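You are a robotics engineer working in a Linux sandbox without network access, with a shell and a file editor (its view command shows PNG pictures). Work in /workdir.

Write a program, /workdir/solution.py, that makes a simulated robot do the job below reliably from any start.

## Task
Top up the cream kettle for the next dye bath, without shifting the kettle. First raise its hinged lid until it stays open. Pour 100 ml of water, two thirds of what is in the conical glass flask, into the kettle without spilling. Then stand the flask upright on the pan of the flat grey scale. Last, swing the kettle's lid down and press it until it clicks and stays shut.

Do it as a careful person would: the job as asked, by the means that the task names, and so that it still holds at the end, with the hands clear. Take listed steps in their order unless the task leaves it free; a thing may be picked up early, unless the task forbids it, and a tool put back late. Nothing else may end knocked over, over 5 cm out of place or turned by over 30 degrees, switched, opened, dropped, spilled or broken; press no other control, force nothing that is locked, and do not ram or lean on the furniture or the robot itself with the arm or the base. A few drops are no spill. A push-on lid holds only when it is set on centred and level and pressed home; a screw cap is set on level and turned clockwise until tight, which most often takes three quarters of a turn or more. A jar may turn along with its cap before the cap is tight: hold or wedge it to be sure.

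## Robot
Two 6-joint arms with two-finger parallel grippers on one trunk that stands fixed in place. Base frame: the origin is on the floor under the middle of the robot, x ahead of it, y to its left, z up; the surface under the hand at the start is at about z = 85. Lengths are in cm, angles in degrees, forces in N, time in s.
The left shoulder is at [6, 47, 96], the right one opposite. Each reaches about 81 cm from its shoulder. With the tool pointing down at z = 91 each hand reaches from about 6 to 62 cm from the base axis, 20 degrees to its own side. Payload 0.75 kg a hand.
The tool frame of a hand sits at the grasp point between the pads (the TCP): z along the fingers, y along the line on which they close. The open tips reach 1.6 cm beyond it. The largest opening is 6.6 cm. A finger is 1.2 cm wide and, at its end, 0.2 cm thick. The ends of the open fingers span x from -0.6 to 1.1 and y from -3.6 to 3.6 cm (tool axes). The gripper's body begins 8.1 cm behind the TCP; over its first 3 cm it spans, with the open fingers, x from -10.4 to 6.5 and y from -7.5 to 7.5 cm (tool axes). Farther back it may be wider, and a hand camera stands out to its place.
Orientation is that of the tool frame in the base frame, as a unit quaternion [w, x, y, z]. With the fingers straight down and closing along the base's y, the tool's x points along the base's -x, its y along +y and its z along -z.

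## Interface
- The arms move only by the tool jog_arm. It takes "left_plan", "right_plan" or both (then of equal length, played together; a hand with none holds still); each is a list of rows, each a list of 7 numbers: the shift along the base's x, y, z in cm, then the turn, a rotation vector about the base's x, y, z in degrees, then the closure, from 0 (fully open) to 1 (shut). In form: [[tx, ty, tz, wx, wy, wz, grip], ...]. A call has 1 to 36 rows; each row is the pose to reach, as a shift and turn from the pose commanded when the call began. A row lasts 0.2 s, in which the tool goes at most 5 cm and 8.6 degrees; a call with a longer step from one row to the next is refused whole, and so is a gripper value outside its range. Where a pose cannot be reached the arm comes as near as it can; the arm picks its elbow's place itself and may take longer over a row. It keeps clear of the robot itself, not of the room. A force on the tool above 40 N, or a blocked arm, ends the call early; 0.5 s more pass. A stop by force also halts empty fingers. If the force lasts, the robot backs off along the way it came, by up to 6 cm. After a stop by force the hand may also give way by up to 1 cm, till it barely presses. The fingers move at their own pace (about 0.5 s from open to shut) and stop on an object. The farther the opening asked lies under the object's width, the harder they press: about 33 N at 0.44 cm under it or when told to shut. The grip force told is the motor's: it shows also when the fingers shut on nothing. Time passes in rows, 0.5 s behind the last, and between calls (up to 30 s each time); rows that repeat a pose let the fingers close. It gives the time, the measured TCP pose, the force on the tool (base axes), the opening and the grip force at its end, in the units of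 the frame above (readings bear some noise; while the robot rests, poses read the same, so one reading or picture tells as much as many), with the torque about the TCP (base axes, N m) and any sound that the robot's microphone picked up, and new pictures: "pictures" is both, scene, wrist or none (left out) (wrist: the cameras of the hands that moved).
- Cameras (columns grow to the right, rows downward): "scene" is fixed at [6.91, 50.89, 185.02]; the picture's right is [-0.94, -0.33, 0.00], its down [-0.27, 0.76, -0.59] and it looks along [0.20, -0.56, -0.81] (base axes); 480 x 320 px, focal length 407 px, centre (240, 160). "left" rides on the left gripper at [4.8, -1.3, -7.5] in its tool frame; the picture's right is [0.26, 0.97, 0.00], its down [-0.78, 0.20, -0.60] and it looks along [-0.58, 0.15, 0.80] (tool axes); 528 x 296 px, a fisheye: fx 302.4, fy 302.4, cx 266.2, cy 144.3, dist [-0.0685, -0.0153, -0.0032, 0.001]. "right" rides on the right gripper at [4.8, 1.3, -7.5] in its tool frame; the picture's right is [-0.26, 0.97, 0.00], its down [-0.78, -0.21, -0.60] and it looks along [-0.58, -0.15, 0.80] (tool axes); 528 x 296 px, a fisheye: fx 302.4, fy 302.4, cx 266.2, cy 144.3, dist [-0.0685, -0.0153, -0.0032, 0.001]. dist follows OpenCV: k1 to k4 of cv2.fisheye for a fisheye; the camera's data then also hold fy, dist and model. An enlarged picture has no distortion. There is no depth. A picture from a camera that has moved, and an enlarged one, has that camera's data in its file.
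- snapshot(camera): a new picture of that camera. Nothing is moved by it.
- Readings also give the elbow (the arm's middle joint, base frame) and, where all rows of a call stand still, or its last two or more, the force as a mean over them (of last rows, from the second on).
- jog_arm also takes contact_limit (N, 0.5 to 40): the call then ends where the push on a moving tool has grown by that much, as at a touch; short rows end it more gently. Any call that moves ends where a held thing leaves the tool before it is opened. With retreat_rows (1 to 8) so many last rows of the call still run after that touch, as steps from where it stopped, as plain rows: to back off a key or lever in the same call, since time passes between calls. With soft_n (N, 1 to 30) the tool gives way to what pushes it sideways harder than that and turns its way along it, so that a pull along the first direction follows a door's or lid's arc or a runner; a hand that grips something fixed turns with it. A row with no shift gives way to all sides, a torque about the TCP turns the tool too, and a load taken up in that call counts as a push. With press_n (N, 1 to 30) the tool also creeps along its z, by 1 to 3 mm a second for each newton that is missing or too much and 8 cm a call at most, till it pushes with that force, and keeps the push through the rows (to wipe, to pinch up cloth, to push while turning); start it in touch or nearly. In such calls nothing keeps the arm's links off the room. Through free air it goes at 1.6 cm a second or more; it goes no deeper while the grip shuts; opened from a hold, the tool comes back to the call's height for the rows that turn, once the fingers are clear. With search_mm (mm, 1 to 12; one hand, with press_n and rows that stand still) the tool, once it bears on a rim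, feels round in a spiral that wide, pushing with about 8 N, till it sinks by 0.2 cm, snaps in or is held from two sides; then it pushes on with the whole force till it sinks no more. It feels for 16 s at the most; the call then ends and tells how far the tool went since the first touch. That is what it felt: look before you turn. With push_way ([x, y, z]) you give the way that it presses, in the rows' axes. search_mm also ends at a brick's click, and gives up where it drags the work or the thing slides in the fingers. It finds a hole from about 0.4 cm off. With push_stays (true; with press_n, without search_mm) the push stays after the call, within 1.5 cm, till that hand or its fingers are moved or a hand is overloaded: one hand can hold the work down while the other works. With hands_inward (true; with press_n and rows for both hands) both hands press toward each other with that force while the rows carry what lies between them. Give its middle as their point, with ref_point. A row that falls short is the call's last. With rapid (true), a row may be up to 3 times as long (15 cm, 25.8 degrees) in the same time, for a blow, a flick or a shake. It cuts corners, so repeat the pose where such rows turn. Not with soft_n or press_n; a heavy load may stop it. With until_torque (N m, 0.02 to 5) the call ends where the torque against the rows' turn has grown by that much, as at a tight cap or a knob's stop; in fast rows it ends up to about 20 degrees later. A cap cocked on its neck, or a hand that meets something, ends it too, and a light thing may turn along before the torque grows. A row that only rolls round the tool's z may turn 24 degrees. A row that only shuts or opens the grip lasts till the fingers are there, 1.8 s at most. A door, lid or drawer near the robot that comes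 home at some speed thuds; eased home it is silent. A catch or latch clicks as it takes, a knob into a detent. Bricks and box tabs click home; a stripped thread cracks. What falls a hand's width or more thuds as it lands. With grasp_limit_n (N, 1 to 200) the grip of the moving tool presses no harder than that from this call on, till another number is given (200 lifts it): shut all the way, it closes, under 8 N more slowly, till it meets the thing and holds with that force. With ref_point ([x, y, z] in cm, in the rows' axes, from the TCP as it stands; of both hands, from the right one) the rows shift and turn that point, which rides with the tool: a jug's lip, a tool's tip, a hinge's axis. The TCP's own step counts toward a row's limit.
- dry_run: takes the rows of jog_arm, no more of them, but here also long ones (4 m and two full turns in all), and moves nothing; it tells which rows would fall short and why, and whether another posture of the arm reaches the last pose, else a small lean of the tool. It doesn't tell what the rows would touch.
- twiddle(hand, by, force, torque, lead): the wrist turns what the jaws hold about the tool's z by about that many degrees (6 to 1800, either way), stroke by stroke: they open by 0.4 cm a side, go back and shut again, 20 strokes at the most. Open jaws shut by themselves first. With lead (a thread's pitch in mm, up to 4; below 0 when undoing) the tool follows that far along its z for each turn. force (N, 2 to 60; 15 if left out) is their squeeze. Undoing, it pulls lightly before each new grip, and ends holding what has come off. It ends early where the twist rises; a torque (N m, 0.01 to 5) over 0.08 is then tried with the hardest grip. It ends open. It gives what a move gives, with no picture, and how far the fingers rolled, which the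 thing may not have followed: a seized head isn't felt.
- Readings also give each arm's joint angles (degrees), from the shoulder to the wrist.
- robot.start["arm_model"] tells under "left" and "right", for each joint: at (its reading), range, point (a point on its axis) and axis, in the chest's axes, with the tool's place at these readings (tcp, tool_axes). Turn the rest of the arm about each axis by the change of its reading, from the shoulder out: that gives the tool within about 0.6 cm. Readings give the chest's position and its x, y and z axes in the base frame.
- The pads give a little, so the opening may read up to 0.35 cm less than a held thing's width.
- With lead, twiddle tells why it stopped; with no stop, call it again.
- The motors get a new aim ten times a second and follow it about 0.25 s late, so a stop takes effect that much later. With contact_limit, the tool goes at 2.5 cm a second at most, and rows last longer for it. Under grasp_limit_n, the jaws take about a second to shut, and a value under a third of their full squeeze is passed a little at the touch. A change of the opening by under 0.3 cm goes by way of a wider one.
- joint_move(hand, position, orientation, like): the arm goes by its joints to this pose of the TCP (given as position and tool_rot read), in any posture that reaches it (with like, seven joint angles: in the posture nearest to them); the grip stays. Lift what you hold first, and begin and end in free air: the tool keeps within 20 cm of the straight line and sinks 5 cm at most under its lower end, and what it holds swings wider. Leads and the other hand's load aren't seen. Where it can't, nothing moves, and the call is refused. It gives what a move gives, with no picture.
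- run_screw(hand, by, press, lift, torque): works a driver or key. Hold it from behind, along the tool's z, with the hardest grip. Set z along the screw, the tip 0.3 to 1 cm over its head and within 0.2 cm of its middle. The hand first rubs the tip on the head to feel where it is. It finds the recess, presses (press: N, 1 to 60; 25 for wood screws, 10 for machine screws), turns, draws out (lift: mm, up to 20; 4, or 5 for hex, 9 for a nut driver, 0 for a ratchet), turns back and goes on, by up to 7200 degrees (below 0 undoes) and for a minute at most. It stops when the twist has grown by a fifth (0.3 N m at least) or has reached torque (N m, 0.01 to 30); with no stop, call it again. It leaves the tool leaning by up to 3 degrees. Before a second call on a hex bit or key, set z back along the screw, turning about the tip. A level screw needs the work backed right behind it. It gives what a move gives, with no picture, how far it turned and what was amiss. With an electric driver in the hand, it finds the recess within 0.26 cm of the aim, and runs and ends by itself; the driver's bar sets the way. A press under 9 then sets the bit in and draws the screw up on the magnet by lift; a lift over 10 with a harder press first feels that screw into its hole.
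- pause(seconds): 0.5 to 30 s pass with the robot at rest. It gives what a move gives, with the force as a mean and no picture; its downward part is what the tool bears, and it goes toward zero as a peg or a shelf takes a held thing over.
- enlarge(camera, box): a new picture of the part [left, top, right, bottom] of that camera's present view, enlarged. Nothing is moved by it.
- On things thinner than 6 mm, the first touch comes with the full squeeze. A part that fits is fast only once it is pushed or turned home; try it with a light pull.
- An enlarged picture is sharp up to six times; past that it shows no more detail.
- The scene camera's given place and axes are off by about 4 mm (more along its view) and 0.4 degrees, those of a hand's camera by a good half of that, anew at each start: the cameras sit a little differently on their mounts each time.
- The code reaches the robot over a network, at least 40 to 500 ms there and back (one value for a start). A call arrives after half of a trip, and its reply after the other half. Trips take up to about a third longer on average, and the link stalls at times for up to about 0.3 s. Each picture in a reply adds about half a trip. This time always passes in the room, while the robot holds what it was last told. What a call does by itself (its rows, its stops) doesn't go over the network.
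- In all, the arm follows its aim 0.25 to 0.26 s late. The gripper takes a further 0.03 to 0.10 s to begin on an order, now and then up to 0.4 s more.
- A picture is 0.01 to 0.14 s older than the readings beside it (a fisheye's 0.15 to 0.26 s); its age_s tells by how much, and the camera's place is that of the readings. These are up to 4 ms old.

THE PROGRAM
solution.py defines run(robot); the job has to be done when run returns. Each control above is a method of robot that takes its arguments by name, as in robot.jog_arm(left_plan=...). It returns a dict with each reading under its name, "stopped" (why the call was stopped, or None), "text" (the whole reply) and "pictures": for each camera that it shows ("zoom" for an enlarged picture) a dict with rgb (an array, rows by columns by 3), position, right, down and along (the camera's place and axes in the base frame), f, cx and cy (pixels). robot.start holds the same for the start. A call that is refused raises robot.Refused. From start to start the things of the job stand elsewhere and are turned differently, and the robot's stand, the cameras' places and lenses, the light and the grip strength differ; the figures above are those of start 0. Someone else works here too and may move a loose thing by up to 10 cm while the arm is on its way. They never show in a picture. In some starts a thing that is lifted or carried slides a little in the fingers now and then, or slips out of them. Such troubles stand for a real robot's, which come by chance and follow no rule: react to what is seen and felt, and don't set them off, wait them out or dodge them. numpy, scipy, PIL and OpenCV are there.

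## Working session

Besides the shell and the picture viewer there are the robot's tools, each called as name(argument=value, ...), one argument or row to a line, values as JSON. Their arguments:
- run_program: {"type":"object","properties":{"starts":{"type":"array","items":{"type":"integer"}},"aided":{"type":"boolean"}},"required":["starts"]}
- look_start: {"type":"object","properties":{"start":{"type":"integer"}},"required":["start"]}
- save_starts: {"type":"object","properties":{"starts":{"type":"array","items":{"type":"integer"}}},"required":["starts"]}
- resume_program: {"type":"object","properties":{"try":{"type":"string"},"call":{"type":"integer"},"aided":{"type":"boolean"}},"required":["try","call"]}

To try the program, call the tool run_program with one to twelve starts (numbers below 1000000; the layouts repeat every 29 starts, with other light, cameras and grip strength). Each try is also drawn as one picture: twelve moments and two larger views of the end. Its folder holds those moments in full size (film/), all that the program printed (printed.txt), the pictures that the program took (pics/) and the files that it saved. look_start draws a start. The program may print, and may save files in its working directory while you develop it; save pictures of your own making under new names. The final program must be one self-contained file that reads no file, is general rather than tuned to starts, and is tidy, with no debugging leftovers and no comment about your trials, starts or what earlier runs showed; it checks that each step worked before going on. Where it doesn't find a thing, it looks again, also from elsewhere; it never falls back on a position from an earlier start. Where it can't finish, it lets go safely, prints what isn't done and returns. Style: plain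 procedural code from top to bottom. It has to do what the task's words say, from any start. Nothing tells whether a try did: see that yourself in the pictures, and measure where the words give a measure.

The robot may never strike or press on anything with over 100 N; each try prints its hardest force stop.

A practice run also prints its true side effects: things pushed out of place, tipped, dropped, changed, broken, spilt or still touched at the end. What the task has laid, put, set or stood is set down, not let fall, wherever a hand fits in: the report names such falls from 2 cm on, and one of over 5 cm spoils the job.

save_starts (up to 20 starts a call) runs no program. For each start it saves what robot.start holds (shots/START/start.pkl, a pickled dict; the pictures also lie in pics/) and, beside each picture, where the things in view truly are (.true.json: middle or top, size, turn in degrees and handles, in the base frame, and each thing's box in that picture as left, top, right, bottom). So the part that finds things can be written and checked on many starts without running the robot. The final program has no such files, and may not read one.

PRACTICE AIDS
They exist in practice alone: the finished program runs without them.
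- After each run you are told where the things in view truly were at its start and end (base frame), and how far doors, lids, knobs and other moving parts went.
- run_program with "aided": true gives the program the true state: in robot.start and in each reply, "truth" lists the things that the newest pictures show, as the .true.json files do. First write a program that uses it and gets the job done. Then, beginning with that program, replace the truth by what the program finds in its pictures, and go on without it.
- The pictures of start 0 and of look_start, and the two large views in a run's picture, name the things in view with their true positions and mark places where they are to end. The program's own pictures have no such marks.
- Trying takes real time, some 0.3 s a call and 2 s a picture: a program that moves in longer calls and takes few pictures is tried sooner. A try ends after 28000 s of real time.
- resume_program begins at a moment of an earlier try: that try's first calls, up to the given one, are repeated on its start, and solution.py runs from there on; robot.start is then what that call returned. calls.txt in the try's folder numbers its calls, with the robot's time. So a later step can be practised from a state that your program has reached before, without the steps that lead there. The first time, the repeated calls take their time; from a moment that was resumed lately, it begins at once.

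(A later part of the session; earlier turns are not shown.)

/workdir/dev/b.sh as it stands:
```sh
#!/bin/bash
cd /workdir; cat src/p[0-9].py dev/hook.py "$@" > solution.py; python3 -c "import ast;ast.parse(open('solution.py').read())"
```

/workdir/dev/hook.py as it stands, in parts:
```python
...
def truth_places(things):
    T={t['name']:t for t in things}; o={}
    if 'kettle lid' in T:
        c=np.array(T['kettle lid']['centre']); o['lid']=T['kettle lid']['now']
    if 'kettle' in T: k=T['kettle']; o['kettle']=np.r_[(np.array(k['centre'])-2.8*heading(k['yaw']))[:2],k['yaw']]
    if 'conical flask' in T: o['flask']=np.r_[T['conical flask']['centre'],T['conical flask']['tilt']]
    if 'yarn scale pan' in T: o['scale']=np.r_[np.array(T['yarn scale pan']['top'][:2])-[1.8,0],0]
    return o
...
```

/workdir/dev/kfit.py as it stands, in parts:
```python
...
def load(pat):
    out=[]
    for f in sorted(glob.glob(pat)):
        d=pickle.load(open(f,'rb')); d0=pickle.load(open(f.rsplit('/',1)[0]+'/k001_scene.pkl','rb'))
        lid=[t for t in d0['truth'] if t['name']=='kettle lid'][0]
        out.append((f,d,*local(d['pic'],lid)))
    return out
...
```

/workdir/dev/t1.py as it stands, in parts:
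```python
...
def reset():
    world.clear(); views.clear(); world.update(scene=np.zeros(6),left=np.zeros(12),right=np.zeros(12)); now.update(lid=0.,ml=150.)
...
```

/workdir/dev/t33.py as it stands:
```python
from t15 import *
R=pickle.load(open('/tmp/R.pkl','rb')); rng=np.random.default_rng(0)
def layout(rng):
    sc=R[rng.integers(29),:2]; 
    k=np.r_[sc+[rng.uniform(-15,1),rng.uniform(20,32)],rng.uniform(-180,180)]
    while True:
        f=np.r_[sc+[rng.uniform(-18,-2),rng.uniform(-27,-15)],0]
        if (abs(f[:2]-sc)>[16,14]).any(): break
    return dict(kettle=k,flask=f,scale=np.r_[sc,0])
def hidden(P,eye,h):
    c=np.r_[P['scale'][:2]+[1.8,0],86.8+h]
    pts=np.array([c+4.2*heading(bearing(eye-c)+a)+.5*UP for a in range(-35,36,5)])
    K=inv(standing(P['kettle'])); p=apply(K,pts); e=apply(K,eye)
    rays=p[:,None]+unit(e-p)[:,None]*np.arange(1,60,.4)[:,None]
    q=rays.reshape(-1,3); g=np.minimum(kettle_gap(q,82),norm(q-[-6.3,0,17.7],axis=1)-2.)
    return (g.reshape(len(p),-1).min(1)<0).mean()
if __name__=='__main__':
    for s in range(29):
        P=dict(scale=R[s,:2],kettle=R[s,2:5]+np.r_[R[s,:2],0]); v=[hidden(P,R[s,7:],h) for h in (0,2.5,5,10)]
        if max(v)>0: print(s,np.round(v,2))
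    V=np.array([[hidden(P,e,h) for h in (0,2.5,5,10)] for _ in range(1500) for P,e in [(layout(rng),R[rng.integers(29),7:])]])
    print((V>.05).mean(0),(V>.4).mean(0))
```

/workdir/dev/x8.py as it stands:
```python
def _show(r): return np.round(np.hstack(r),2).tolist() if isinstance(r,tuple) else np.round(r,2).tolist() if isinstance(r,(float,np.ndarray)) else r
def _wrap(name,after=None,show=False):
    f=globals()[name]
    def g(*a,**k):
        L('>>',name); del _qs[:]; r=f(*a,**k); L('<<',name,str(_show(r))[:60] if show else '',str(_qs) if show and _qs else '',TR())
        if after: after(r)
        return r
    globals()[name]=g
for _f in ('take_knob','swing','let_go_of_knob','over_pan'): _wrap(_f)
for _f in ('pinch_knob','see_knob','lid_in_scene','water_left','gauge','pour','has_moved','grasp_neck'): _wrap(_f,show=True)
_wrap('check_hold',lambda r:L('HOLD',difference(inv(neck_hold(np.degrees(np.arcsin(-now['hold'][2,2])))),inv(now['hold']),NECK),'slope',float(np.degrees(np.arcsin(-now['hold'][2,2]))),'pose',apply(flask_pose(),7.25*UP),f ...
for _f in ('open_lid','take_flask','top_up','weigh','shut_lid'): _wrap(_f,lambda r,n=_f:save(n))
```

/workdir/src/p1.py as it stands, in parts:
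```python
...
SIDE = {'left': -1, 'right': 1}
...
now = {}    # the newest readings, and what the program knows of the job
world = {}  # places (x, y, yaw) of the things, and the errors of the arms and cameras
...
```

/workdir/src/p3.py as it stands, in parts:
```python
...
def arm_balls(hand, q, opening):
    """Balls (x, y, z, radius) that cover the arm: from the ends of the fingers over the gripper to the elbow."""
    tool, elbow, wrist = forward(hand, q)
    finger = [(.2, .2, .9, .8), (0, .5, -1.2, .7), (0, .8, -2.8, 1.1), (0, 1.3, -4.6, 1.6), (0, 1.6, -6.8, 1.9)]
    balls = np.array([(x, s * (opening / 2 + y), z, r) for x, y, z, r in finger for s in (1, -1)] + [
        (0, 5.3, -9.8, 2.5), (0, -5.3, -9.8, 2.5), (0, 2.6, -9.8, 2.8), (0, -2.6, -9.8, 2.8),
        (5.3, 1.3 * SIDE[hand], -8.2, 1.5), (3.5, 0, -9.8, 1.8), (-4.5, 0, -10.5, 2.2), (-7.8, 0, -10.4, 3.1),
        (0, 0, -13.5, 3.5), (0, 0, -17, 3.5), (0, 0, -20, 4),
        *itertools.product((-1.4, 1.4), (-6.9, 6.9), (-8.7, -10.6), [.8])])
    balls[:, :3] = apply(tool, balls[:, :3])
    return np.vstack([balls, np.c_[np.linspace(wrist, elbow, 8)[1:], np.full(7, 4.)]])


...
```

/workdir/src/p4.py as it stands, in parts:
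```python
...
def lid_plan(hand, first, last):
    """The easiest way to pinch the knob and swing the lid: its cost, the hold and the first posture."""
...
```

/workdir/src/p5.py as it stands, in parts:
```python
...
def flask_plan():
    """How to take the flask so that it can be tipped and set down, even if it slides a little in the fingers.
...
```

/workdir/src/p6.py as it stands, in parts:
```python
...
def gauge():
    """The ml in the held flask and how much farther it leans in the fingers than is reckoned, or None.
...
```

View /workdir/pics/a.png

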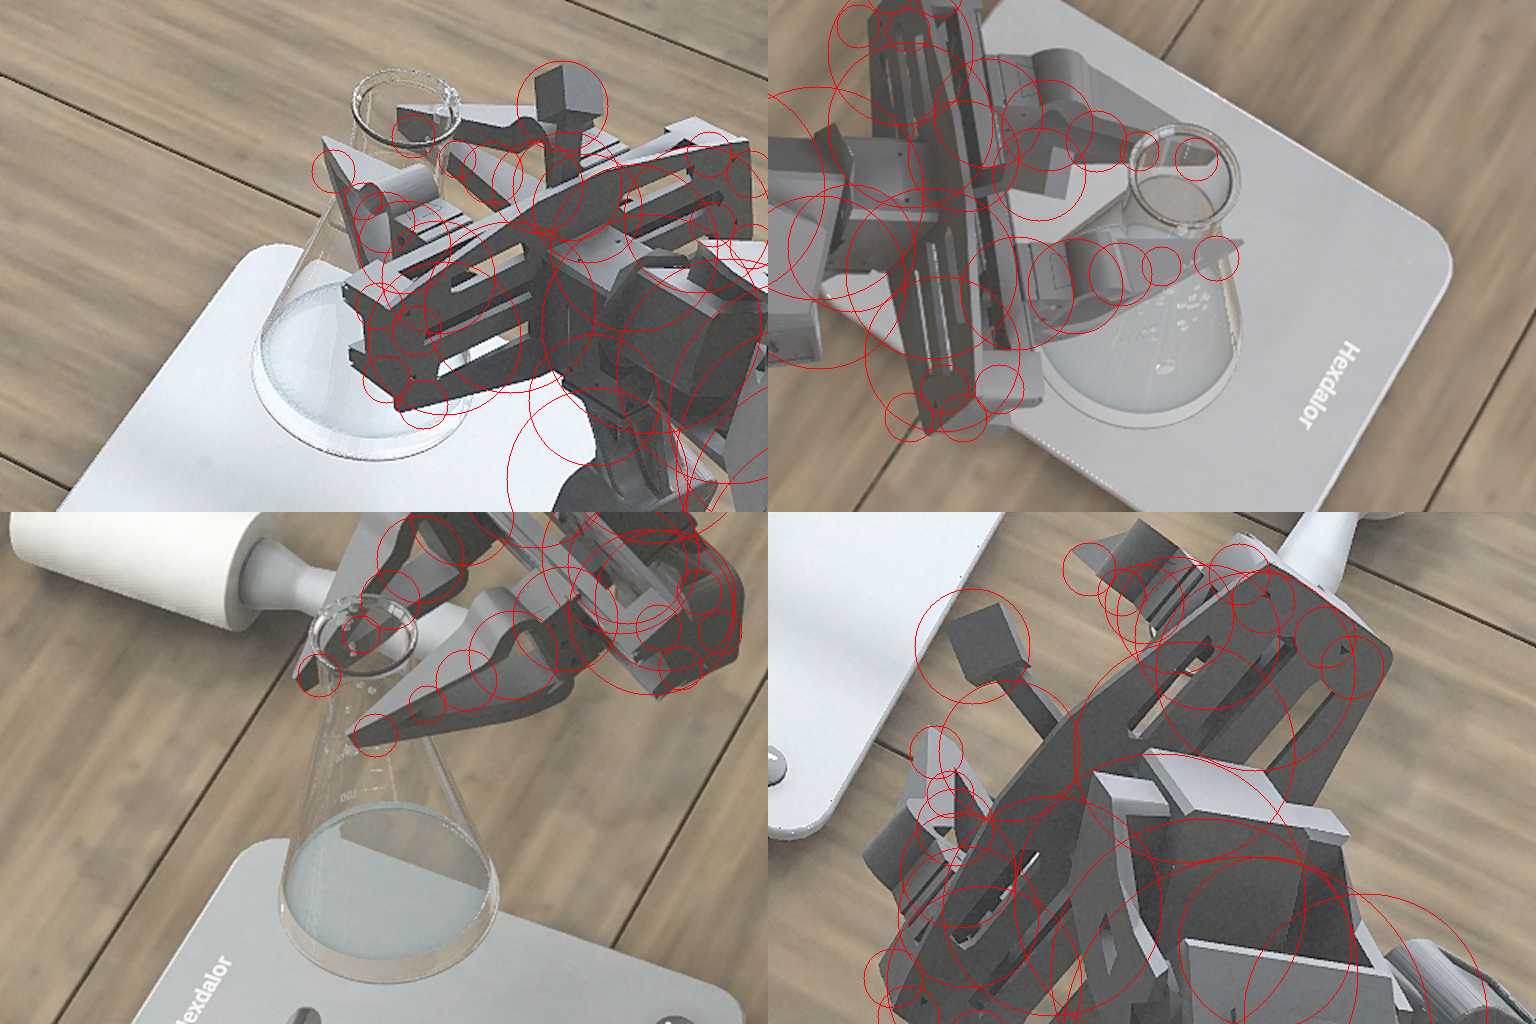

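```bash
cd /workdir/dev; sed -i 's/(-8.7, -10.6), \[.8\]/(-8., -10.6), [.8]/' ../src/p3.py; cat > t82.py <<'E'
from t33 import *
G=gauge.__globals__; new=arm_balls
def old(h,q,o): b=new(h,q,o); return np.vstack([b[:21],b[-7:]])
for s in range(int(sys.argv[1]),29,2):
    line=f'{s}'
    for f in (old,new):
        G['arm_balls']=f
        r=np.random.default_rng([s,0]); reset(); world.update(truth_places(json.load(open(f'/workdir/shots/{s}/pics/000_scene.true.json'))['things']))
        for h in SIDE: world[h][6:]=r.normal(0,[1,1,1,2.5,1.5,1.5])
        line+=' | lid '+' '.join(f"{lid_plan(h,0,82)[0]:.0f}" for h in SIDE)
        now['lid']=82.; t=time.process_time(); P=flask_plan(); t=time.process_time()-t
        line+=f' flask {P[0] if P else 99:.1f} slope {np.degrees(np.arcsin(-P[1][2,2])) if P else 0:.0f} t {t:.0f}'
    print(line,flush=True)
E
(python3 t82.py 0 > /tmp/a0.txt & python3 t82.py 1 > /tmp/a1.txt; wait); sort -n /tmp/a0.txt /tmp/a1.txt
```

```text
0 | lid 157 149 flask 2.1 slope 20 t 2 | lid 157 149 flask 2.6 slope 20 t 2
1 | lid 148 145 flask 1.8 slope 20 t 7 | lid 148 145 flask 2.3 slope 20 t 3
2 | lid inf 348 flask 3.3 slope 11 t 10 | lid inf 348 flask 3.3 slope 11 t 9
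3 | lid 207 inf flask 1.3 slope 20 t 2 | lid 207 inf flask 1.5 slope 20 t 2
4 | lid 142 142 flask 1.6 slope 20 t 4 | lid 142 142 flask 1.9 slope 20 t 4
5 | lid 143 211 flask 1.4 slope 20 t 3 | lid 143 211 flask 1.8 slope 20 t 3
6 | lid 142 167 flask 1.4 slope 20 t 3 | lid 142 167 flask 1.8 slope 20 t 4
7 | lid 206 inf flask 1.3 slope 20 t 2 | lid 206 inf flask 1.6 slope 20 t 2
8 | lid inf 143 flask 1.8 slope 11 t 28 | lid inf 143 flask 2.6 slope 20 t 3
9 | lid 153 inf flask 1.5 slope 20 t 2 | lid 153 inf flask 1.5 slope 20 t 2
10 | lid 151 inf flask 1.3 slope 20 t 2 | lid 151 inf flask 1.5 slope 20 t 2
11 | lid 143 147 flask 1.5 slope 20 t 3 | lid 143 147 flask 1.9 slope 20 t 4
12 | lid 229 255 flask 5.4 slope 11 t 21 | lid 229 255 flask 6.0 slope 11 t 25
13 | lid 163 328 flask 5.9 slope 11 t 14 | lid 163 443 flask 6.5 slope 11 t 11
14 | lid 175 inf flask 1.6 slope 20 t 3 | lid 175 inf flask 1.9 slope 20 t 2
15 | lid 172 inf flask 1.9 slope 20 t 2 | lid 172 inf flask 1.9 slope 20 t 2
16 | lid inf 248 flask 3.4 slope 11 t 46 | lid inf 248 flask 5.1 slope 11 t 27
17 | lid 189 249 flask 3.6 slope 11 t 14 | lid 189 249 flask 3.7 slope 11 t 14
18 | lid 139 inf flask 1.3 slope 20 t 2 | lid 139 inf flask 1.5 slope 20 t 2
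19 | lid 159 261 flask 5.4 slope 11 t 13 | lid 159 261 flask 5.8 slope 11 t 15
20 | lid 151 317 flask 5.1 slope 11 t 15 | lid 151 621 flask 5.8 slope 20 t 20
21 | lid 175 264 flask 4.2 slope 11 t 17 | lid 175 264 flask 5.2 slope 20 t 18
22 | lid 164 inf flask 1.3 slope 20 t 2 | lid 164 inf flask 1.6 slope 20 t 2
23 | lid 142 211 flask 1.3 slope 20 t 3 | lid 142 211 flask 1.5 slope 20 t 3
24 | lid 183 inf flask 1.3 slope 20 t 2 | lid 183 inf flask 1.5 slope 20 t 2
25 | lid 146 369 flask 1.8 slope 20 t 2 | lid 146 369 flask 2.1 slope 20 t 2
26 | lid 207 inf flask 1.3 slope 20 t 3 | lid 207 inf flask 1.6 slope 20 t 3
27 | lid 145 inf flask 1.3 slope 20 t 3 | lid 145 inf flask 1.5 slope 20 t 2
28 | lid 145 inf flask 1.3 slope 20 t 3 | lid 145 inf flask 1.5 slope 20 t 2
```

```bash
cd /workdir; dev/b.sh dev/x8.py
```

```text
(no output)
```

run_program(
  starts=[120,124,128,129,132,133,135,136,137,144,147],
  aided=true,
)

```text
start 120: the program ran to its end; ended at 199 s after 176 calls; force stops 0; side effects: none; picture: runs/042_start120/film.png
truly, at the start (base frame, cm): kettle lid middle [30.3, 2.6, 104.9], turned to -0.0 degrees (shut 0.0, open 82.0); conical flask middle [40.2, -38.2, 92.2], turned 59.0 degrees; kettle middle [33.1, 2.6, 94.8], turned -1.0 degrees; yarn scale pan top [45.8, -20.0, 86.8], turned -90.0 degrees; wad of wool waste middle [29.5, -55.5, 85.7], turned 10.0 degrees; wad of wool waste middle [35.0, -58.5, 85.7], turned -40.0 degrees; wad of wool waste middle [41.0, -56.5, 85.7], turned -90.0 degrees; yarn scale tare button middle [35.4, -25.5, 86.9], slid to -0.0 (shut 0.0, open 0.2); lint roller middle [60.2, -39.9, 87.6], turned 0.0 degrees; empty paper tube middle [50.0, -69.0, 86.4], turned 90.0 degrees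; rust yarn cop middle [53.5, 67.5, 87.6], turned 83.0 degrees; yarn scale middle [44.0, -20.0, 85.9], turned -90.0 degrees
truly, at the end (base frame, cm): kettle lid middle [30.4, 2.6, 104.9], turned to -0.0 degrees (shut 0.0, open 82.0); conical flask middle [45.8, -19.8, 94.0], turned 131.0 degrees; kettle middle [33.2, 2.6, 94.8], turned 0.0 degrees; yarn scale pan top [45.8, -20.0, 86.8], turned -90.0 degrees; wad of wool waste middle [29.5, -55.5, 85.7], turned 10.0 degrees; wad of wool waste middle [41.0, -56.5, 85.7], turned -90.0 degrees; wad of wool waste middle [35.0, -58.5, 85.7], turned -40.0 degrees; lint roller middle [60.2, -39.9, 87.6], turned 0.0 degrees; yarn scale tare button middle [35.4, -25.5, 86.9], slid to -0.0 (shut 0.0, open 0.2)
truly, parts that move: kettle lid turns from 0 (shut) to 82 (open) degrees: -0 at the start, -0 to 81.8 on the way, -0 at the end; yarn scale tare button slides from 0 (shut) to 2 (open) mm: -0 at the start, -0 to -0 on the way, -0 at the end; kettle switch turns from 0 (shut) to 14 (open) degrees: -0 at the start, -0 to -0 on the way, 0 at the end; lint roller drum turns from 0 (shut) to 360 (open) degrees: -0 at the start, -0 to -0 on the way, -0 at the end; stapler arm turns from 0 (shut) to 9 (open) degrees: -0 at the start, -0 to -0 on the way, -0 at the end
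Done: about 96 ml poured, the flask on the scale, the lid shut.

start 124: the program ran to its end; ended at 281 s after 165 calls; force stops 0; side effects: none; picture: runs/042_start124/film.png
truly, at the start (base frame, cm): kettle lid middle [38.3, 10.5, 104.9], turned to -0.0 degrees (shut 0.0, open 82.0); conical flask middle [34.6, -46.5, 92.2], turned 52.0 degrees; kettle middle [40.9, 9.3, 94.8], turned -24.0 degrees; yarn scale pan top [45.8, -20.0, 86.8], turned -90.0 degrees; wad of wool waste middle [29.5, -55.5, 85.7], turned 10.0 degrees; wad of wool waste middle [35.0, -58.5, 85.7], turned -40.0 degrees; wad of wool waste middle [41.0, -56.5, 85.7], turned -90.0 degrees; yarn scale tare button middle [35.4, -25.5, 86.9], slid to -0.0 (shut 0.0, open 0.2); lint roller middle [60.2, -39.9, 87.6], turned 0.0 degrees; empty paper tube middle [50.0, -69.0, 86.4], turned 90.0 degrees; rust yarn cop middle [53.5, 67.5, 87.6], turned 83.0 degrees; yarn scale middle [44.0, -20.0, 85.9], turned -90.0 degrees
truly, at the end (base frame, cm): kettle lid middle [38.5, 10.4, 104.9], turned to -0.0 degrees (shut 0.0, open 82.0); conical flask middle [46.3, -20.3, 94.0], turned 60.0 degrees; kettle middle [41.0, 9.3, 94.8], turned -23.0 degrees; yarn scale pan top [45.8, -20.0, 86.8], turned -90.0 degrees; wad of wool waste middle [29.5, -55.5, 85.7], turned 10.0 degrees; wad of wool waste middle [41.0, -56.5, 85.7], turned -90.0 degrees; wad of wool waste middle [35.0, -58.5, 85.7], turned -40.0 degrees; rust yarn cop middle [53.5, 67.5, 87.6], turned 83.0 degrees; lint roller middle [60.2, -39.9, 87.6], turned 0.0 degrees; yarn scale tare button middle [35.4, -25.5, 86.9], slid to -0.0 (shut 0.0, open 0.2)
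truly, parts that move: kettle lid turns from 0 (shut) to 82 (open) degrees: -0 at the start, -0 to 82 on the way, -0 at the end; yarn scale tare button slides from 0 (shut) to 2 (open) mm: -0 at the start, -0 to -0 on the way, -0 at the end; kettle switch turns from 0 (shut) to 14 (open) degrees: -0 at the start, -0 to -0 on the way, 0 at the end; lint roller drum turns from 0 (shut) to 360 (open) degrees: -0 at the start, -0 to -0 on the way, -0 at the end; stapler arm turns from 0 (shut) to 9 (open) degrees: -0 at the start, -0 to -0 on the way, -0 at the end
Done: about 99 ml poured, the flask on the scale, the lid shut.

start 128: the program ran to its end; ended at 298 s after 225 calls; force stops 0; side effects: none; picture: runs/042_start128/film.png
truly, at the start (base frame, cm): kettle lid middle [31.9, 16.5, 104.9], turned to -0.0 degrees (shut 0.0, open 82.0); conical flask middle [34.0, -38.5, 92.2], turned 151.0 degrees; kettle middle [32.7, 13.8, 94.8], turned -74.0 degrees; yarn scale pan top [45.8, -15.0, 86.8], turned -90.0 degrees; wad of wool waste middle [29.5, -50.5, 85.7], turned 10.0 degrees; wad of wool waste middle [35.0, -53.5, 85.7], turned -40.0 degrees; wad of wool waste middle [41.0, -51.5, 85.7], turned -90.0 degrees; empty paper tube middle [50.0, -64.0, 86.4], turned 90.0 degrees; yarn scale tare button middle [35.4, -20.5, 86.9], slid to -0.0 (shut 0.0, open 0.2); lint roller middle [60.2, -34.9, 87.6], turned 0.0 degrees; threaded madder yarn cop middle [70.0, -59.0, 101.8], turned -90.0 degrees; rust yarn cop middle [53.5, 72.5, 87.6], turned 83.0 degrees
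truly, at the end (base frame, cm): kettle lid middle [31.9, 16.5, 104.9], turned to -0.0 degrees (shut 0.0, open 82.0); conical flask middle [46.1, -15.0, 94.0], turned -173.0 degrees; kettle middle [32.6, 13.8, 94.8], turned -74.0 degrees; yarn scale pan top [45.8, -15.0, 86.8], turned -90.0 degrees; wad of wool waste middle [35.0, -53.5, 85.7], turned -40.0 degrees; wad of wool waste middle [41.0, -51.5, 85.7], turned -90.0 degrees; wad of wool waste middle [29.5, -50.5, 85.7], turned 10.0 degrees; threaded madder yarn cop middle [70.0, -59.0, 101.8], turned -90.0 degrees; lint roller middle [60.2, -34.9, 87.6], turned 0.0 degrees; empty paper tube middle [50.0, -64.0, 86.4], turned 90.0 degrees
truly, parts that move: kettle lid turns from 0 (shut) to 82 (open) degrees: -0 at the start, -0 to 82 on the way, -0 at the end; yarn scale tare button slides from 0 (shut) to 2 (open) mm: -0 at the start, -0 to -0 on the way, -0 at the end; kettle switch turns from 0 (shut) to 14 (open) degrees: -0 at the start, -0 to -0 on the way, 0 at the end; lint roller drum turns from 0 (shut) to 360 (open) degrees: -0 at the start, -0 to -0 on the way, -0 at the end; stapler arm turns from 0 (shut) to 9 (open) degrees: -0 at the start, -0 to -0 on the way, -0 at the end
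Done: about 99 ml poured, the flask on the scale, the lid shut.

start 129: the program ran to its end; ended at 260 s after 206 calls; force stops 0; side effects: none; picture: runs/042_start129/film.png
truly, at the start (base frame, cm): kettle lid middle [37.5, 16.1, 104.9], turned to -0.0 degrees (shut 0.0, open 82.0); conical flask middle [33.1, -39.3, 92.2], turned -171.0 degrees; kettle middle [35.4, 14.2, 94.8], turned -136.0 degrees; yarn scale pan top [45.8, -15.0, 86.8], turned -90.0 degrees; wad of wool waste middle [29.5, -50.5, 85.7], turned 10.0 degrees; wad of wool waste middle [35.0, -53.5, 85.7], turned -40.0 degrees; wad of wool waste middle [41.0, -51.5, 85.7], turned -90.0 degrees; empty paper tube middle [50.0, -64.0, 86.4], turned 90.0 degrees; yarn scale tare button middle [35.4, -20.5, 86.9], slid to -0.0 (shut 0.0, open 0.2); lint roller middle [60.2, -34.9, 87.6], turned 0.0 degrees; kettle switch middle [27.0, 19.5, 87.2], turned to -0.0 degrees (shut 0.0, open 14.0); rust yarn cop middle [53.5, 72.5, 87.6], turned 83.0 degrees; threaded madder yarn cop middle [70.0, -59.0, 101.8], turned -90.0 degrees
truly, at the end (base frame, cm): kettle lid middle [37.5, 16.3, 104.9], turned to -0.0 degrees (shut 0.0, open 82.0); conical flask middle [46.3, -14.9, 94.0], turned -128.0 degrees; kettle middle [35.5, 14.4, 94.8], turned -135.0 degrees; yarn scale pan top [45.8, -15.0, 86.8], turned -90.0 degrees; wad of wool waste middle [35.0, -53.5, 85.7], turned -40.0 degrees; wad of wool waste middle [41.0, -51.5, 85.7], turned -90.0 degrees; wad of wool waste middle [29.5, -50.5, 85.7], turned 10.0 degrees; threaded madder yarn cop middle [70.0, -59.0, 101.8], turned -90.0 degrees; lint roller middle [60.2, -34.9, 87.6], turned 0.0 degrees; empty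 paper tube middle [50.0, -64.0, 86.4], turned 90.0 degrees
truly, parts that move: kettle lid turns from 0 (shut) to 82 (open) degrees: -0 at the start, -0 to 82 on the way, -0 at the end; yarn scale tare button slides from 0 (shut) to 2 (open) mm: -0 at the start, -0 to -0 on the way, -0 at the end; kettle switch turns from 0 (shut) to 14 (open) degrees: -0 at the start, -0 to -0 on the way, 0 at the end; lint roller drum turns from 0 (shut) to 360 (open) degrees: -0 at the start, -0 to -0 on the way, -0 at the end; stapler arm turns from 0 (shut) to 9 (open) degrees: -0 at the start, -0 to -0 on the way, -0 at the end
Done: about 101 ml poured, the flask on the scale, the lid shut.

start 132: the program ran to its end; ended at 300 s after 156 calls; force stops 0; side effects: none; picture: runs/042_start132/film.png
truly, at the start (base frame, cm): kettle lid middle [36.5, 12.1, 104.9], turned to -0.0 degrees (shut 0.0, open 82.0); conical flask middle [36.5, -35.3, 92.2], turned -171.0 degrees; kettle middle [37.6, 9.5, 94.8], turned -65.0 degrees; yarn scale pan top [45.8, -15.0, 86.8], turned -90.0 degrees; wad of wool waste middle [29.5, -50.5, 85.7], turned 10.0 degrees; wad of wool waste middle [35.0, -53.5, 85.7], turned -40.0 degrees; wad of wool waste middle [41.0, -51.5, 85.7], turned -90.0 degrees; empty paper tube middle [50.0, -64.0, 86.4], turned 90.0 degrees; yarn scale tare button middle [35.4, -20.5, 86.9], slid to -0.0 (shut 0.0, open 0.2); lint roller middle [60.2, -34.9, 87.6], turned 0.0 degrees; threaded madder yarn cop middle [70.0, -59.0, 101.8], turned -90.0 degrees; rust yarn cop middle [53.5, 72.5, 87.6], turned 83.0 degrees
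truly, at the end (base frame, cm): kettle lid middle [36.5, 12.0, 104.9], turned to -0.0 degrees (shut 0.0, open 82.0); conical flask middle [46.1, -14.9, 94.0], turned -130.0 degrees; kettle middle [37.6, 9.5, 94.8], turned -66.0 degrees; yarn scale pan top [45.8, -15.0, 86.8], turned -90.0 degrees; wad of wool waste middle [35.0, -53.5, 85.7], turned -40.0 degrees; wad of wool waste middle [29.5, -50.5, 85.7], turned 10.0 degrees; wad of wool waste middle [41.0, -51.5, 85.7], turned -90.0 degrees; threaded madder yarn cop middle [70.0, -59.0, 101.8], turned -90.0 degrees; lint roller middle [60.2, -34.9, 87.6], turned 0.0 degrees; empty paper tube middle [50.0, -64.0, 86.4], turned 90.0 degrees; rust yarn cop middle [53.5, 72.5, 87.6], turned 83.0 degrees
truly, parts that move: kettle lid turns from 0 (shut) to 82 (open) degrees: -0 at the start, -0 to 82 on the way, -0 at the end; yarn scale tare button slides from 0 (shut) to 2 (open) mm: -0 at the start, -0 to -0 on the way, -0 at the end; kettle switch turns from 0 (shut) to 14 (open) degrees: -0 at the start, -0 to -0 on the way, 0 at the end; lint roller drum turns from 0 (shut) to 360 (open) degrees: -0 at the start, -0 to -0 on the way, -0 at the end; stapler arm turns from 0 (shut) to 9 (open) degrees: -0 at the start, -0 to -0 on the way, -0 at the end
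Done: about 102 ml poured, the flask on the scale, the lid shut.

start 133: the program ran to its end; ended at 228 s after 174 calls; force stops 0; side effects: none; picture: runs/042_start133/film.png
truly, at the start (base frame, cm): kettle lid middle [34.0, 15.1, 104.9], turned to -0.0 degrees (shut 0.0, open 82.0); conical flask middle [42.1, -27.3, 92.2], turned -26.0 degrees; kettle middle [31.4, 14.0, 94.8], turned -156.0 degrees; yarn scale pan top [45.8, -10.0, 86.8], turned -90.0 degrees; wad of wool waste middle [29.5, -45.5, 85.7], turned 10.0 degrees; wad of wool waste middle [35.0, -48.5, 85.7], turned -40.0 degrees; wad of wool waste middle [41.0, -46.5, 85.7], turned -90.0 degrees; empty paper tube middle [50.0, -59.0, 86.4], turned 90.0 degrees; kettle switch middle [25.3, 21.9, 87.2], turned to -0.0 degrees (shut 0.0, open 14.0); lint roller middle [60.2, -29.9, 87.6], turned 0.0 degrees; yarn scale tare button middle [35.4, -15.5, 86.9], slid to -0.0 (shut 0.0, open 0.2); threaded madder yarn cop middle [70.0, -54.0, 101.8], turned -90.0 degrees
truly, at the end (base frame, cm): kettle lid middle [34.0, 15.1, 104.9], turned to -0.0 degrees (shut 0.0, open 82.0); conical flask middle [46.0, -9.9, 94.0], turned 49.0 degrees; kettle middle [31.4, 14.0, 94.8], turned -155.0 degrees; yarn scale pan top [45.8, -10.0, 86.8], turned -90.0 degrees; wad of wool waste middle [35.0, -48.5, 85.7], turned -40.0 degrees; wad of wool waste middle [41.0, -46.5, 85.7], turned -90.0 degrees; wad of wool waste middle [29.5, -45.5, 85.7], turned 10.0 degrees; empty paper tube middle [50.0, -59.0, 86.4], turned 90.0 degrees; threaded madder yarn cop middle [70.0, -54.0, 101.8], turned -90.0 degrees
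truly, parts that move: kettle lid turns from 0 (shut) to 82 (open) degrees: -0 at the start, -0 to 81.8 on the way, -0 at the end; kettle switch turns from 0 (shut) to 14 (open) degrees: -0 at the start, -0 to -0 on the way, 0 at the end; yarn scale tare button slides from 0 (shut) to 2 (open) mm: -0 at the start, -0 to -0 on the way, -0 at the end; lint roller drum turns from 0 (shut) to 360 (open) degrees: -0 at the start, -0 to -0 on the way, -0 at the end; stapler arm turns from 0 (shut) to 9 (open) degrees: -0 at the start, -0 to -0 on the way, -0 at the end
Done: about 98 ml poured, the flask on the scale, the lid shut.

start 135: the program ran to its end; ended at 293 s after 174 calls; force stops 0; side effects: none; picture: runs/042_start135/film.png
truly, at the start (base frame, cm): kettle lid middle [44.7, 10.1, 104.9], turned to -0.0 degrees (shut 0.0, open 82.0); conical flask middle [34.5, -45.8, 92.2], turned -62.0 degrees; kettle middle [44.6, 7.3, 94.8], turned -92.0 degrees; yarn scale pan top [45.8, -20.0, 86.8], turned -90.0 degrees; wad of wool waste middle [29.5, -55.5, 85.7], turned 10.0 degrees; wad of wool waste middle [35.0, -58.5, 85.7], turned -40.0 degrees; wad of wool waste middle [41.0, -56.5, 85.7], turned -90.0 degrees; yarn scale tare button middle [35.4, -25.5, 86.9], slid to -0.0 (shut 0.0, open 0.2); lint roller middle [60.2, -39.9, 87.6], turned 0.0 degrees; empty paper tube middle [50.0, -69.0, 86.4], turned 90.0 degrees; rust yarn cop middle [53.5, 67.5, 87.6], turned 83.0 degrees; yarn scale middle [44.0, -20.0, 85.9], turned -90.0 degrees
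truly, at the end (base frame, cm): kettle lid middle [44.9, 10.0, 104.9], turned to -0.0 degrees (shut 0.0, open 82.0); conical flask middle [46.0, -19.7, 94.0], turned -44.0 degrees; kettle middle [44.7, 7.2, 94.8], turned -92.0 degrees; yarn scale pan top [45.8, -20.0, 86.8], turned -90.0 degrees; wad of wool waste middle [29.5, -55.5, 85.7], turned 10.0 degrees; wad of wool waste middle [41.0, -56.5, 85.7], turned -90.0 degrees; wad of wool waste middle [35.0, -58.5, 85.7], turned -40.0 degrees; lint roller middle [60.2, -39.9, 87.6], turned 0.0 degrees; yarn scale tare button middle [35.4, -25.5, 86.9], slid to -0.0 (shut 0.0, open 0.2); threaded madder yarn cop middle [70.0, -64.0, 101.8], turned -90.0 degrees
truly, parts that move: kettle lid turns from 0 (shut) to 82 (open) degrees: -0 at the start, -0 to 81.9 on the way, -0 at the end; yarn scale tare button slides from 0 (shut) to 2 (open) mm: -0 at the start, -0 to -0 on the way, -0 at the end; kettle switch turns from 0 (shut) to 14 (open) degrees: -0 at the start, -0 to -0 on the way, 0 at the end; lint roller drum turns from 0 (shut) to 360 (open) degrees: -0 at the start, -0 to -0 on the way, -0 at the end; stapler arm turns from 0 (shut) to 9 (open) degrees: -0 at the start, -0 to -0 on the way, -0 at the end
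Done: about 97 ml poured, the flask on the scale, the lid shut.

start 136: the program ran to its end; ended at 281 s after 198 calls; force stops 0; side effects: none; picture: runs/042_start136/film.png
truly, at the start (base frame, cm): kettle lid middle [37.8, 11.2, 104.9], turned to -0.0 degrees (shut 0.0, open 82.0); conical flask middle [41.5, -42.1, 92.2], turned -70.0 degrees; kettle middle [36.2, 8.9, 94.8], turned -124.0 degrees; yarn scale pan top [45.8, -15.0, 86.8], turned -90.0 degrees; wad of wool waste middle [29.5, -50.5, 85.7], turned 10.0 degrees; wad of wool waste middle [35.0, -53.5, 85.7], turned -40.0 degrees; wad of wool waste middle [41.0, -51.5, 85.7], turned -90.0 degrees; empty paper tube middle [50.0, -64.0, 86.4], turned 90.0 degrees; yarn scale tare button middle [35.4, -20.5, 86.9], slid to -0.0 (shut 0.0, open 0.2); lint roller middle [60.2, -34.9, 87.6], turned 0.0 degrees; rust yarn cop middle [53.5, 72.5, 87.6], turned 83.0 degrees; threaded madder yarn cop middle [70.0, -59.0, 101.8], turned -90.0 degrees
truly, at the end (base frame, cm): kettle lid middle [37.7, 11.2, 104.9], turned to -0.0 degrees (shut 0.0, open 82.0); conical flask middle [46.0, -15.0, 94.0], turned -47.0 degrees; kettle middle [36.1, 8.9, 94.8], turned -124.0 degrees; yarn scale pan top [45.8, -15.0, 86.8], turned -90.0 degrees; wad of wool waste middle [41.0, -51.5, 85.7], turned -90.0 degrees; wad of wool waste middle [35.0, -53.5, 85.7], turned -40.0 degrees; wad of wool waste middle [29.5, -50.5, 85.7], turned 10.0 degrees; threaded madder yarn cop middle [70.0, -59.0, 101.8], turned -90.0 degrees; lint roller middle [60.2, -34.9, 87.6], turned 0.0 degrees; empty paper tube middle [50.0, -64.0, 86.4], turned 90.0 degrees
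truly, parts that move: kettle lid turns from 0 (shut) to 82 (open) degrees: -0 at the start, -0 to 82 on the way, -0 at the end; yarn scale tare button slides from 0 (shut) to 2 (open) mm: -0 at the start, -0 to -0 on the way, -0 at the end; kettle switch turns from 0 (shut) to 14 (open) degrees: -0 at the start, -0 to -0 on the way, 0 at the end; lint roller drum turns from 0 (shut) to 360 (open) degrees: -0 at the start, -0 to -0 on the way, -0 at the end; stapler arm turns from 0 (shut) to 9 (open) degrees: -0 at the start, -0 to -0 on the way, -0 at the end
Done: about 101 ml poured, the flask on the scale, the lid shut.

start 137: the program ran to its end; ended at 325 s after 191 calls; force stops 0; side effects: none; picture: runs/042_start137/film.png
truly, at the start (base frame, cm): kettle lid middle [38.4, 14.6, 104.9], turned to -0.0 degrees (shut 0.0, open 82.0); conical flask middle [32.7, -30.5, 92.2], turned 31.0 degrees; kettle middle [35.9, 13.3, 94.8], turned -151.0 degrees; yarn scale pan top [45.8, -15.0, 86.8], turned -90.0 degrees; wad of wool waste middle [29.5, -50.5, 85.7], turned 10.0 degrees; wad of wool waste middle [35.0, -53.5, 85.7], turned -40.0 degrees; wad of wool waste middle [41.0, -51.5, 85.7], turned -90.0 degrees; kettle switch middle [29.2, 20.6, 87.2], turned to -0.0 degrees (shut 0.0, open 14.0); empty paper tube middle [50.0, -64.0, 86.4], turned 90.0 degrees; lint roller middle [60.2, -34.9, 87.6], turned 0.0 degrees; threaded madder yarn cop middle [70.0, -59.0, 101.8], turned -90.0 degrees; rust yarn cop middle [53.5, 72.5, 87.6], turned 83.0 degrees
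truly, at the end (base frame, cm): kettle lid middle [38.5, 14.6, 104.9], turned to -0.0 degrees (shut 0.0, open 82.0); conical flask middle [46.0, -15.2, 94.0], turned 86.0 degrees; kettle middle [36.0, 13.3, 94.8], turned -151.0 degrees; yarn scale pan top [45.8, -15.0, 86.8], turned -90.0 degrees; wad of wool waste middle [35.0, -53.5, 85.7], turned -40.0 degrees; wad of wool waste middle [41.0, -51.5, 85.7], turned -90.0 degrees; wad of wool waste middle [29.5, -50.5, 85.7], turned 10.0 degrees; threaded madder yarn cop middle [70.0, -59.0, 101.8], turned -90.0 degrees; lint roller middle [60.2, -34.9, 87.6], turned 0.0 degrees; empty paper tube middle [50.0, -64.0, 86.4], turned 90.0 degrees
truly, parts that move: kettle lid turns from 0 (shut) to 82 (open) degrees: -0 at the start, -0 to 81.9 on the way, -0 at the end; kettle switch turns from 0 (shut) to 14 (open) degrees: -0 at the start, -0 to -0 on the way, 0 at the end; yarn scale tare button slides from 0 (shut) to 2 (open) mm: -0 at the start, -0 to -0 on the way, -0 at the end; lint roller drum turns from 0 (shut) to 360 (open) degrees: -0 at the start, -0 to -0 on the way, -0 at the end; left bench drawer slides from 0 (shut) to 330 (open) mm: 0 at the start, 0 to 0 on the way, 0 at the end; stapler arm turns from 0 (shut) to 9 (open) degrees: -0 at the start, -0 to -0 on the way, -0 at the end
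Done: about 99 ml poured, the flask on the scale, the lid shut.

start 144: the program ran to its end; ended at 325 s after 240 calls; force stops 0; side effects: none; picture: runs/042_start144/film.png
truly, at the start (base frame, cm): kettle lid middle [34.1, 10.7, 104.9], turned to -0.0 degrees (shut 0.0, open 82.0); conical flask middle [37.6, -39.9, 92.2], turned 170.0 degrees; kettle middle [36.7, 11.7, 94.8], turned 22.0 degrees; yarn scale pan top [45.8, -15.0, 86.8], turned -90.0 degrees; wad of wool waste middle [29.5, -50.5, 85.7], turned 10.0 degrees; wad of wool waste middle [35.0, -53.5, 85.7], turned -40.0 degrees; wad of wool waste middle [41.0, -51.5, 85.7], turned -90.0 degrees; empty paper tube middle [50.0, -64.0, 86.4], turned 90.0 degrees; yarn scale tare button middle [35.4, -20.5, 86.9], slid to -0.0 (shut 0.0, open 0.2); lint roller middle [60.2, -34.9, 87.6], turned 0.0 degrees; threaded madder yarn cop middle [70.0, -59.0, 101.8], turned -90.0 degrees; rust yarn cop middle [53.5, 72.5, 87.6], turned 83.0 degrees
truly, at the end (base frame, cm): kettle lid middle [34.1, 10.7, 104.9], turned to -0.0 degrees (shut 0.0, open 82.0); conical flask middle [45.2, -16.4, 94.0], turned -163.0 degrees; kettle middle [36.7, 11.7, 94.8], turned 22.0 degrees; yarn scale pan top [45.8, -15.0, 86.8], turned -90.0 degrees; wad of wool waste middle [35.0, -53.5, 85.7], turned -40.0 degrees; wad of wool waste middle [29.5, -50.5, 85.7], turned 10.0 degrees; wad of wool waste middle [41.0, -51.5, 85.7], turned -90.0 degrees; threaded madder yarn cop middle [70.0, -59.0, 101.8], turned -90.0 degrees; lint roller middle [60.2, -34.9, 87.6], turned 0.0 degrees; empty paper tube middle [50.0, -64.0, 86.4], turned 90.0 degrees
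truly, parts that move: kettle lid turns from 0 (shut) to 82 (open) degrees: -0 at the start, -0 to 82 on the way, -0 at the end; yarn scale tare button slides from 0 (shut) to 2 (open) mm: -0 at the start, -0 to -0 on the way, -0 at the end; kettle switch turns from 0 (shut) to 14 (open) degrees: -0 at the start, -0 to -0 on the way, 0 at the end; lint roller drum turns from 0 (shut) to 360 (open) degrees: -0 at the start, -0 to -0 on the way, -0 at the end; left bench drawer slides from 0 (shut) to 330 (open) mm: 0 at the start, 0 to 0 on the way, 0 at the end; stapler arm turns from 0 (shut) to 9 (open) degrees: -0 at the start, -0 to -0 on the way, -0 at the end
The water in the flask cannot be seen: the amount goes by the tilt alone.
Done: about 96 ml poured, the flask on the scale, the lid shut.

start 147: the program ran to its end; ended at 120 s after 126 calls; force stops 0; side effects: flask tipped; spilled 150 ml or g; something was spilt; picture: runs/042_start147/film.png
truly, at the start (base frame, cm): kettle lid middle [47.5, 14.4, 104.9], turned to -0.0 degrees (shut 0.0, open 82.0); conical flask middle [36.8, -32.0, 92.2], turned 67.0 degrees; kettle middle [48.6, 11.8, 94.8], turned -65.0 degrees; yarn scale pan top [50.8, -15.0, 86.8], turned -90.0 degrees; wad of wool waste middle [34.5, -50.5, 85.7], turned 10.0 degrees; wad of wool waste middle [40.0, -53.5, 85.7], turned -40.0 degrees; wad of wool waste middle [46.0, -51.5, 85.7], turned -90.0 degrees; yarn scale tare button middle [40.4, -20.5, 86.9], slid to -0.0 (shut 0.0, open 0.2); empty paper tube middle [55.0, -64.0, 86.4], turned 90.0 degrees; lint roller middle [65.2, -34.9, 87.6], turned 0.0 degrees
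truly, at the end (base frame, cm): kettle lid middle [49.6, 9.9, 110.6], turned to 82.0 degrees (shut 0.0, open 82.0); conical flask middle [29.1, -29.2, 87.4], turned 141.0 degrees; kettle middle [48.6, 11.8, 94.8], turned -65.0 degrees; yarn scale pan top [50.8, -15.0, 86.8], turned -90.0 degrees; wad of wool waste middle [34.5, -50.5, 85.7], turned 10.0 degrees; wad of wool waste middle [40.0, -53.5, 85.7], turned -40.0 degrees; wad of wool waste middle [46.0, -51.5, 85.7], turned -90.0 degrees
truly, parts that move: kettle lid turns from 0 (shut) to 82 (open) degrees: -0 at the start, -0 to 82 on the way, 82 at the end; yarn scale tare button slides from 0 (shut) to 2 (open) mm: -0 at the start, -0 to -0 on the way, -0 at the end; kettle switch turns from 0 (shut) to 14 (open) degrees: -0 at the start, -0 to -0 on the way, 0 at the end; lint roller drum turns from 0 (shut) to 360 (open) degrees: -0 at the start, -0 to -0 on the way, -0 at the end
The flask has slipped out of the fingers.
Stopped: there is no way to take the flask and tip it over the kettle. Not done: pouring 100 ml, standing the flask on the scale, shutting the lid.
```

```bash
cd /workdir; ls runs | tail -15; cat dev/rep.sh; dev/rep.sh 042 2>&1 | tail -60
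```

```text
041_start112
041_start117
041_start120
041_start122
042_start120
042_start124
042_start128
042_start129
042_start132
042_start133
042_start135
042_start136
042_start137
042_start144
042_start147
#!/bin/bash
# one line a start: gauge, pours, slides, troubles
cd /workdir/runs; for d in $(ls -d $1_start* | sort -t t -k3 -n); do python3 - $d <<'PY'
import re,sys,ast
L=open(sys.argv[1]+'/log.txt').read().split('\n'); o=[]; h=None
for l in L:
    t=l[1:l.find(']')]
    if m:=re.search(r'<< (water_left|pour) (\S+)',l): o.append(m[1][0]+m[2][:5])
    elif m:=re.search(r'HOLD (\[.*?\]) slope (\S+)',l):
        v=ast.literal_eval(m[1]); v=(v[0],v[2])
        if h and max(abs(v[0]-h[0]),abs(v[1]-h[1]))>.45: o.append(f'slide@{t}({v[0]:+.1f},{v[1]:+.1f})')
        h=v
    elif m:=re.search(r'<< (has_moved (True|None)|grasp_neck False|pinch_knob None|see_knob None|lid_in_scene \S+)',l): o.append(f'{m[1]}@{t}')
    elif l.endswith('>> take_knob'): o.append('K')
    elif 'REFUSED' in l: o.append('ref')
    elif ' call ' in l and re.search(r'w [\d.]+ [-\d.]+ +\S',l) : o.append(re.sub(r'.* w [\d.]+ [-\d.]+ +','',l)[:50].replace('heard: ','')+'@'+t)
print(sys.argv[1],*o)
PY
done
042_start120 K ref has_moved None@68.2 p92.34 w53.94 has_moved True@164.2 K click@191.7
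042_start124 K p92.1 w59.05 p93.11 w51.08 K click@269.4
042_start128 K p92.29 w56.17 p93.18 slide@199.5(-0.4,-0.7) w50.8 slide@220.2(-0.8,+0.2) K click@288.2
042_start129 K ref see_knob None@47.7 slide@115.8(-0.7,+0.1) p92.41 slide@141.3(-0.7,+0.1) w57.04 p93.34 w48.81 has_moved True@227.2 K click@251.3
042_start132 K p92.65 w48.42 K click@286.7
042_start133 K ref has_moved True@110.4 grasp_neck False@110.4 has_moved True@112.8 p92.73 w51.64 K ref ref click@219.9
042_start135 K p92.21 w52.98 K click@279.9
042_start136 K ref see_knob None@49.3 see_knob None@51.6 p92.63 w55.6 p93.4 w48.72 K click@271.7
042_start137 K ref grasp_neck False@159.1 has_moved True@162.8 p92.23 slide@231.6(-0.8,+0.3) w50.58 slide@257.8(-0.2,-0.7) slide@263.4(-0.5,+0.2) K ref ref click@314.5
042_start144 K ref slide@121.3(-0.9,-0.1) p92.46 w56.55 slide@168.8(-1.6,-0.9) p93.55 wNone has_moved True@283.1 K ref click@315.8
042_start147 K stopped in row 10 (right hand): the held thing lef@95.0 has_moved None@101.8
```

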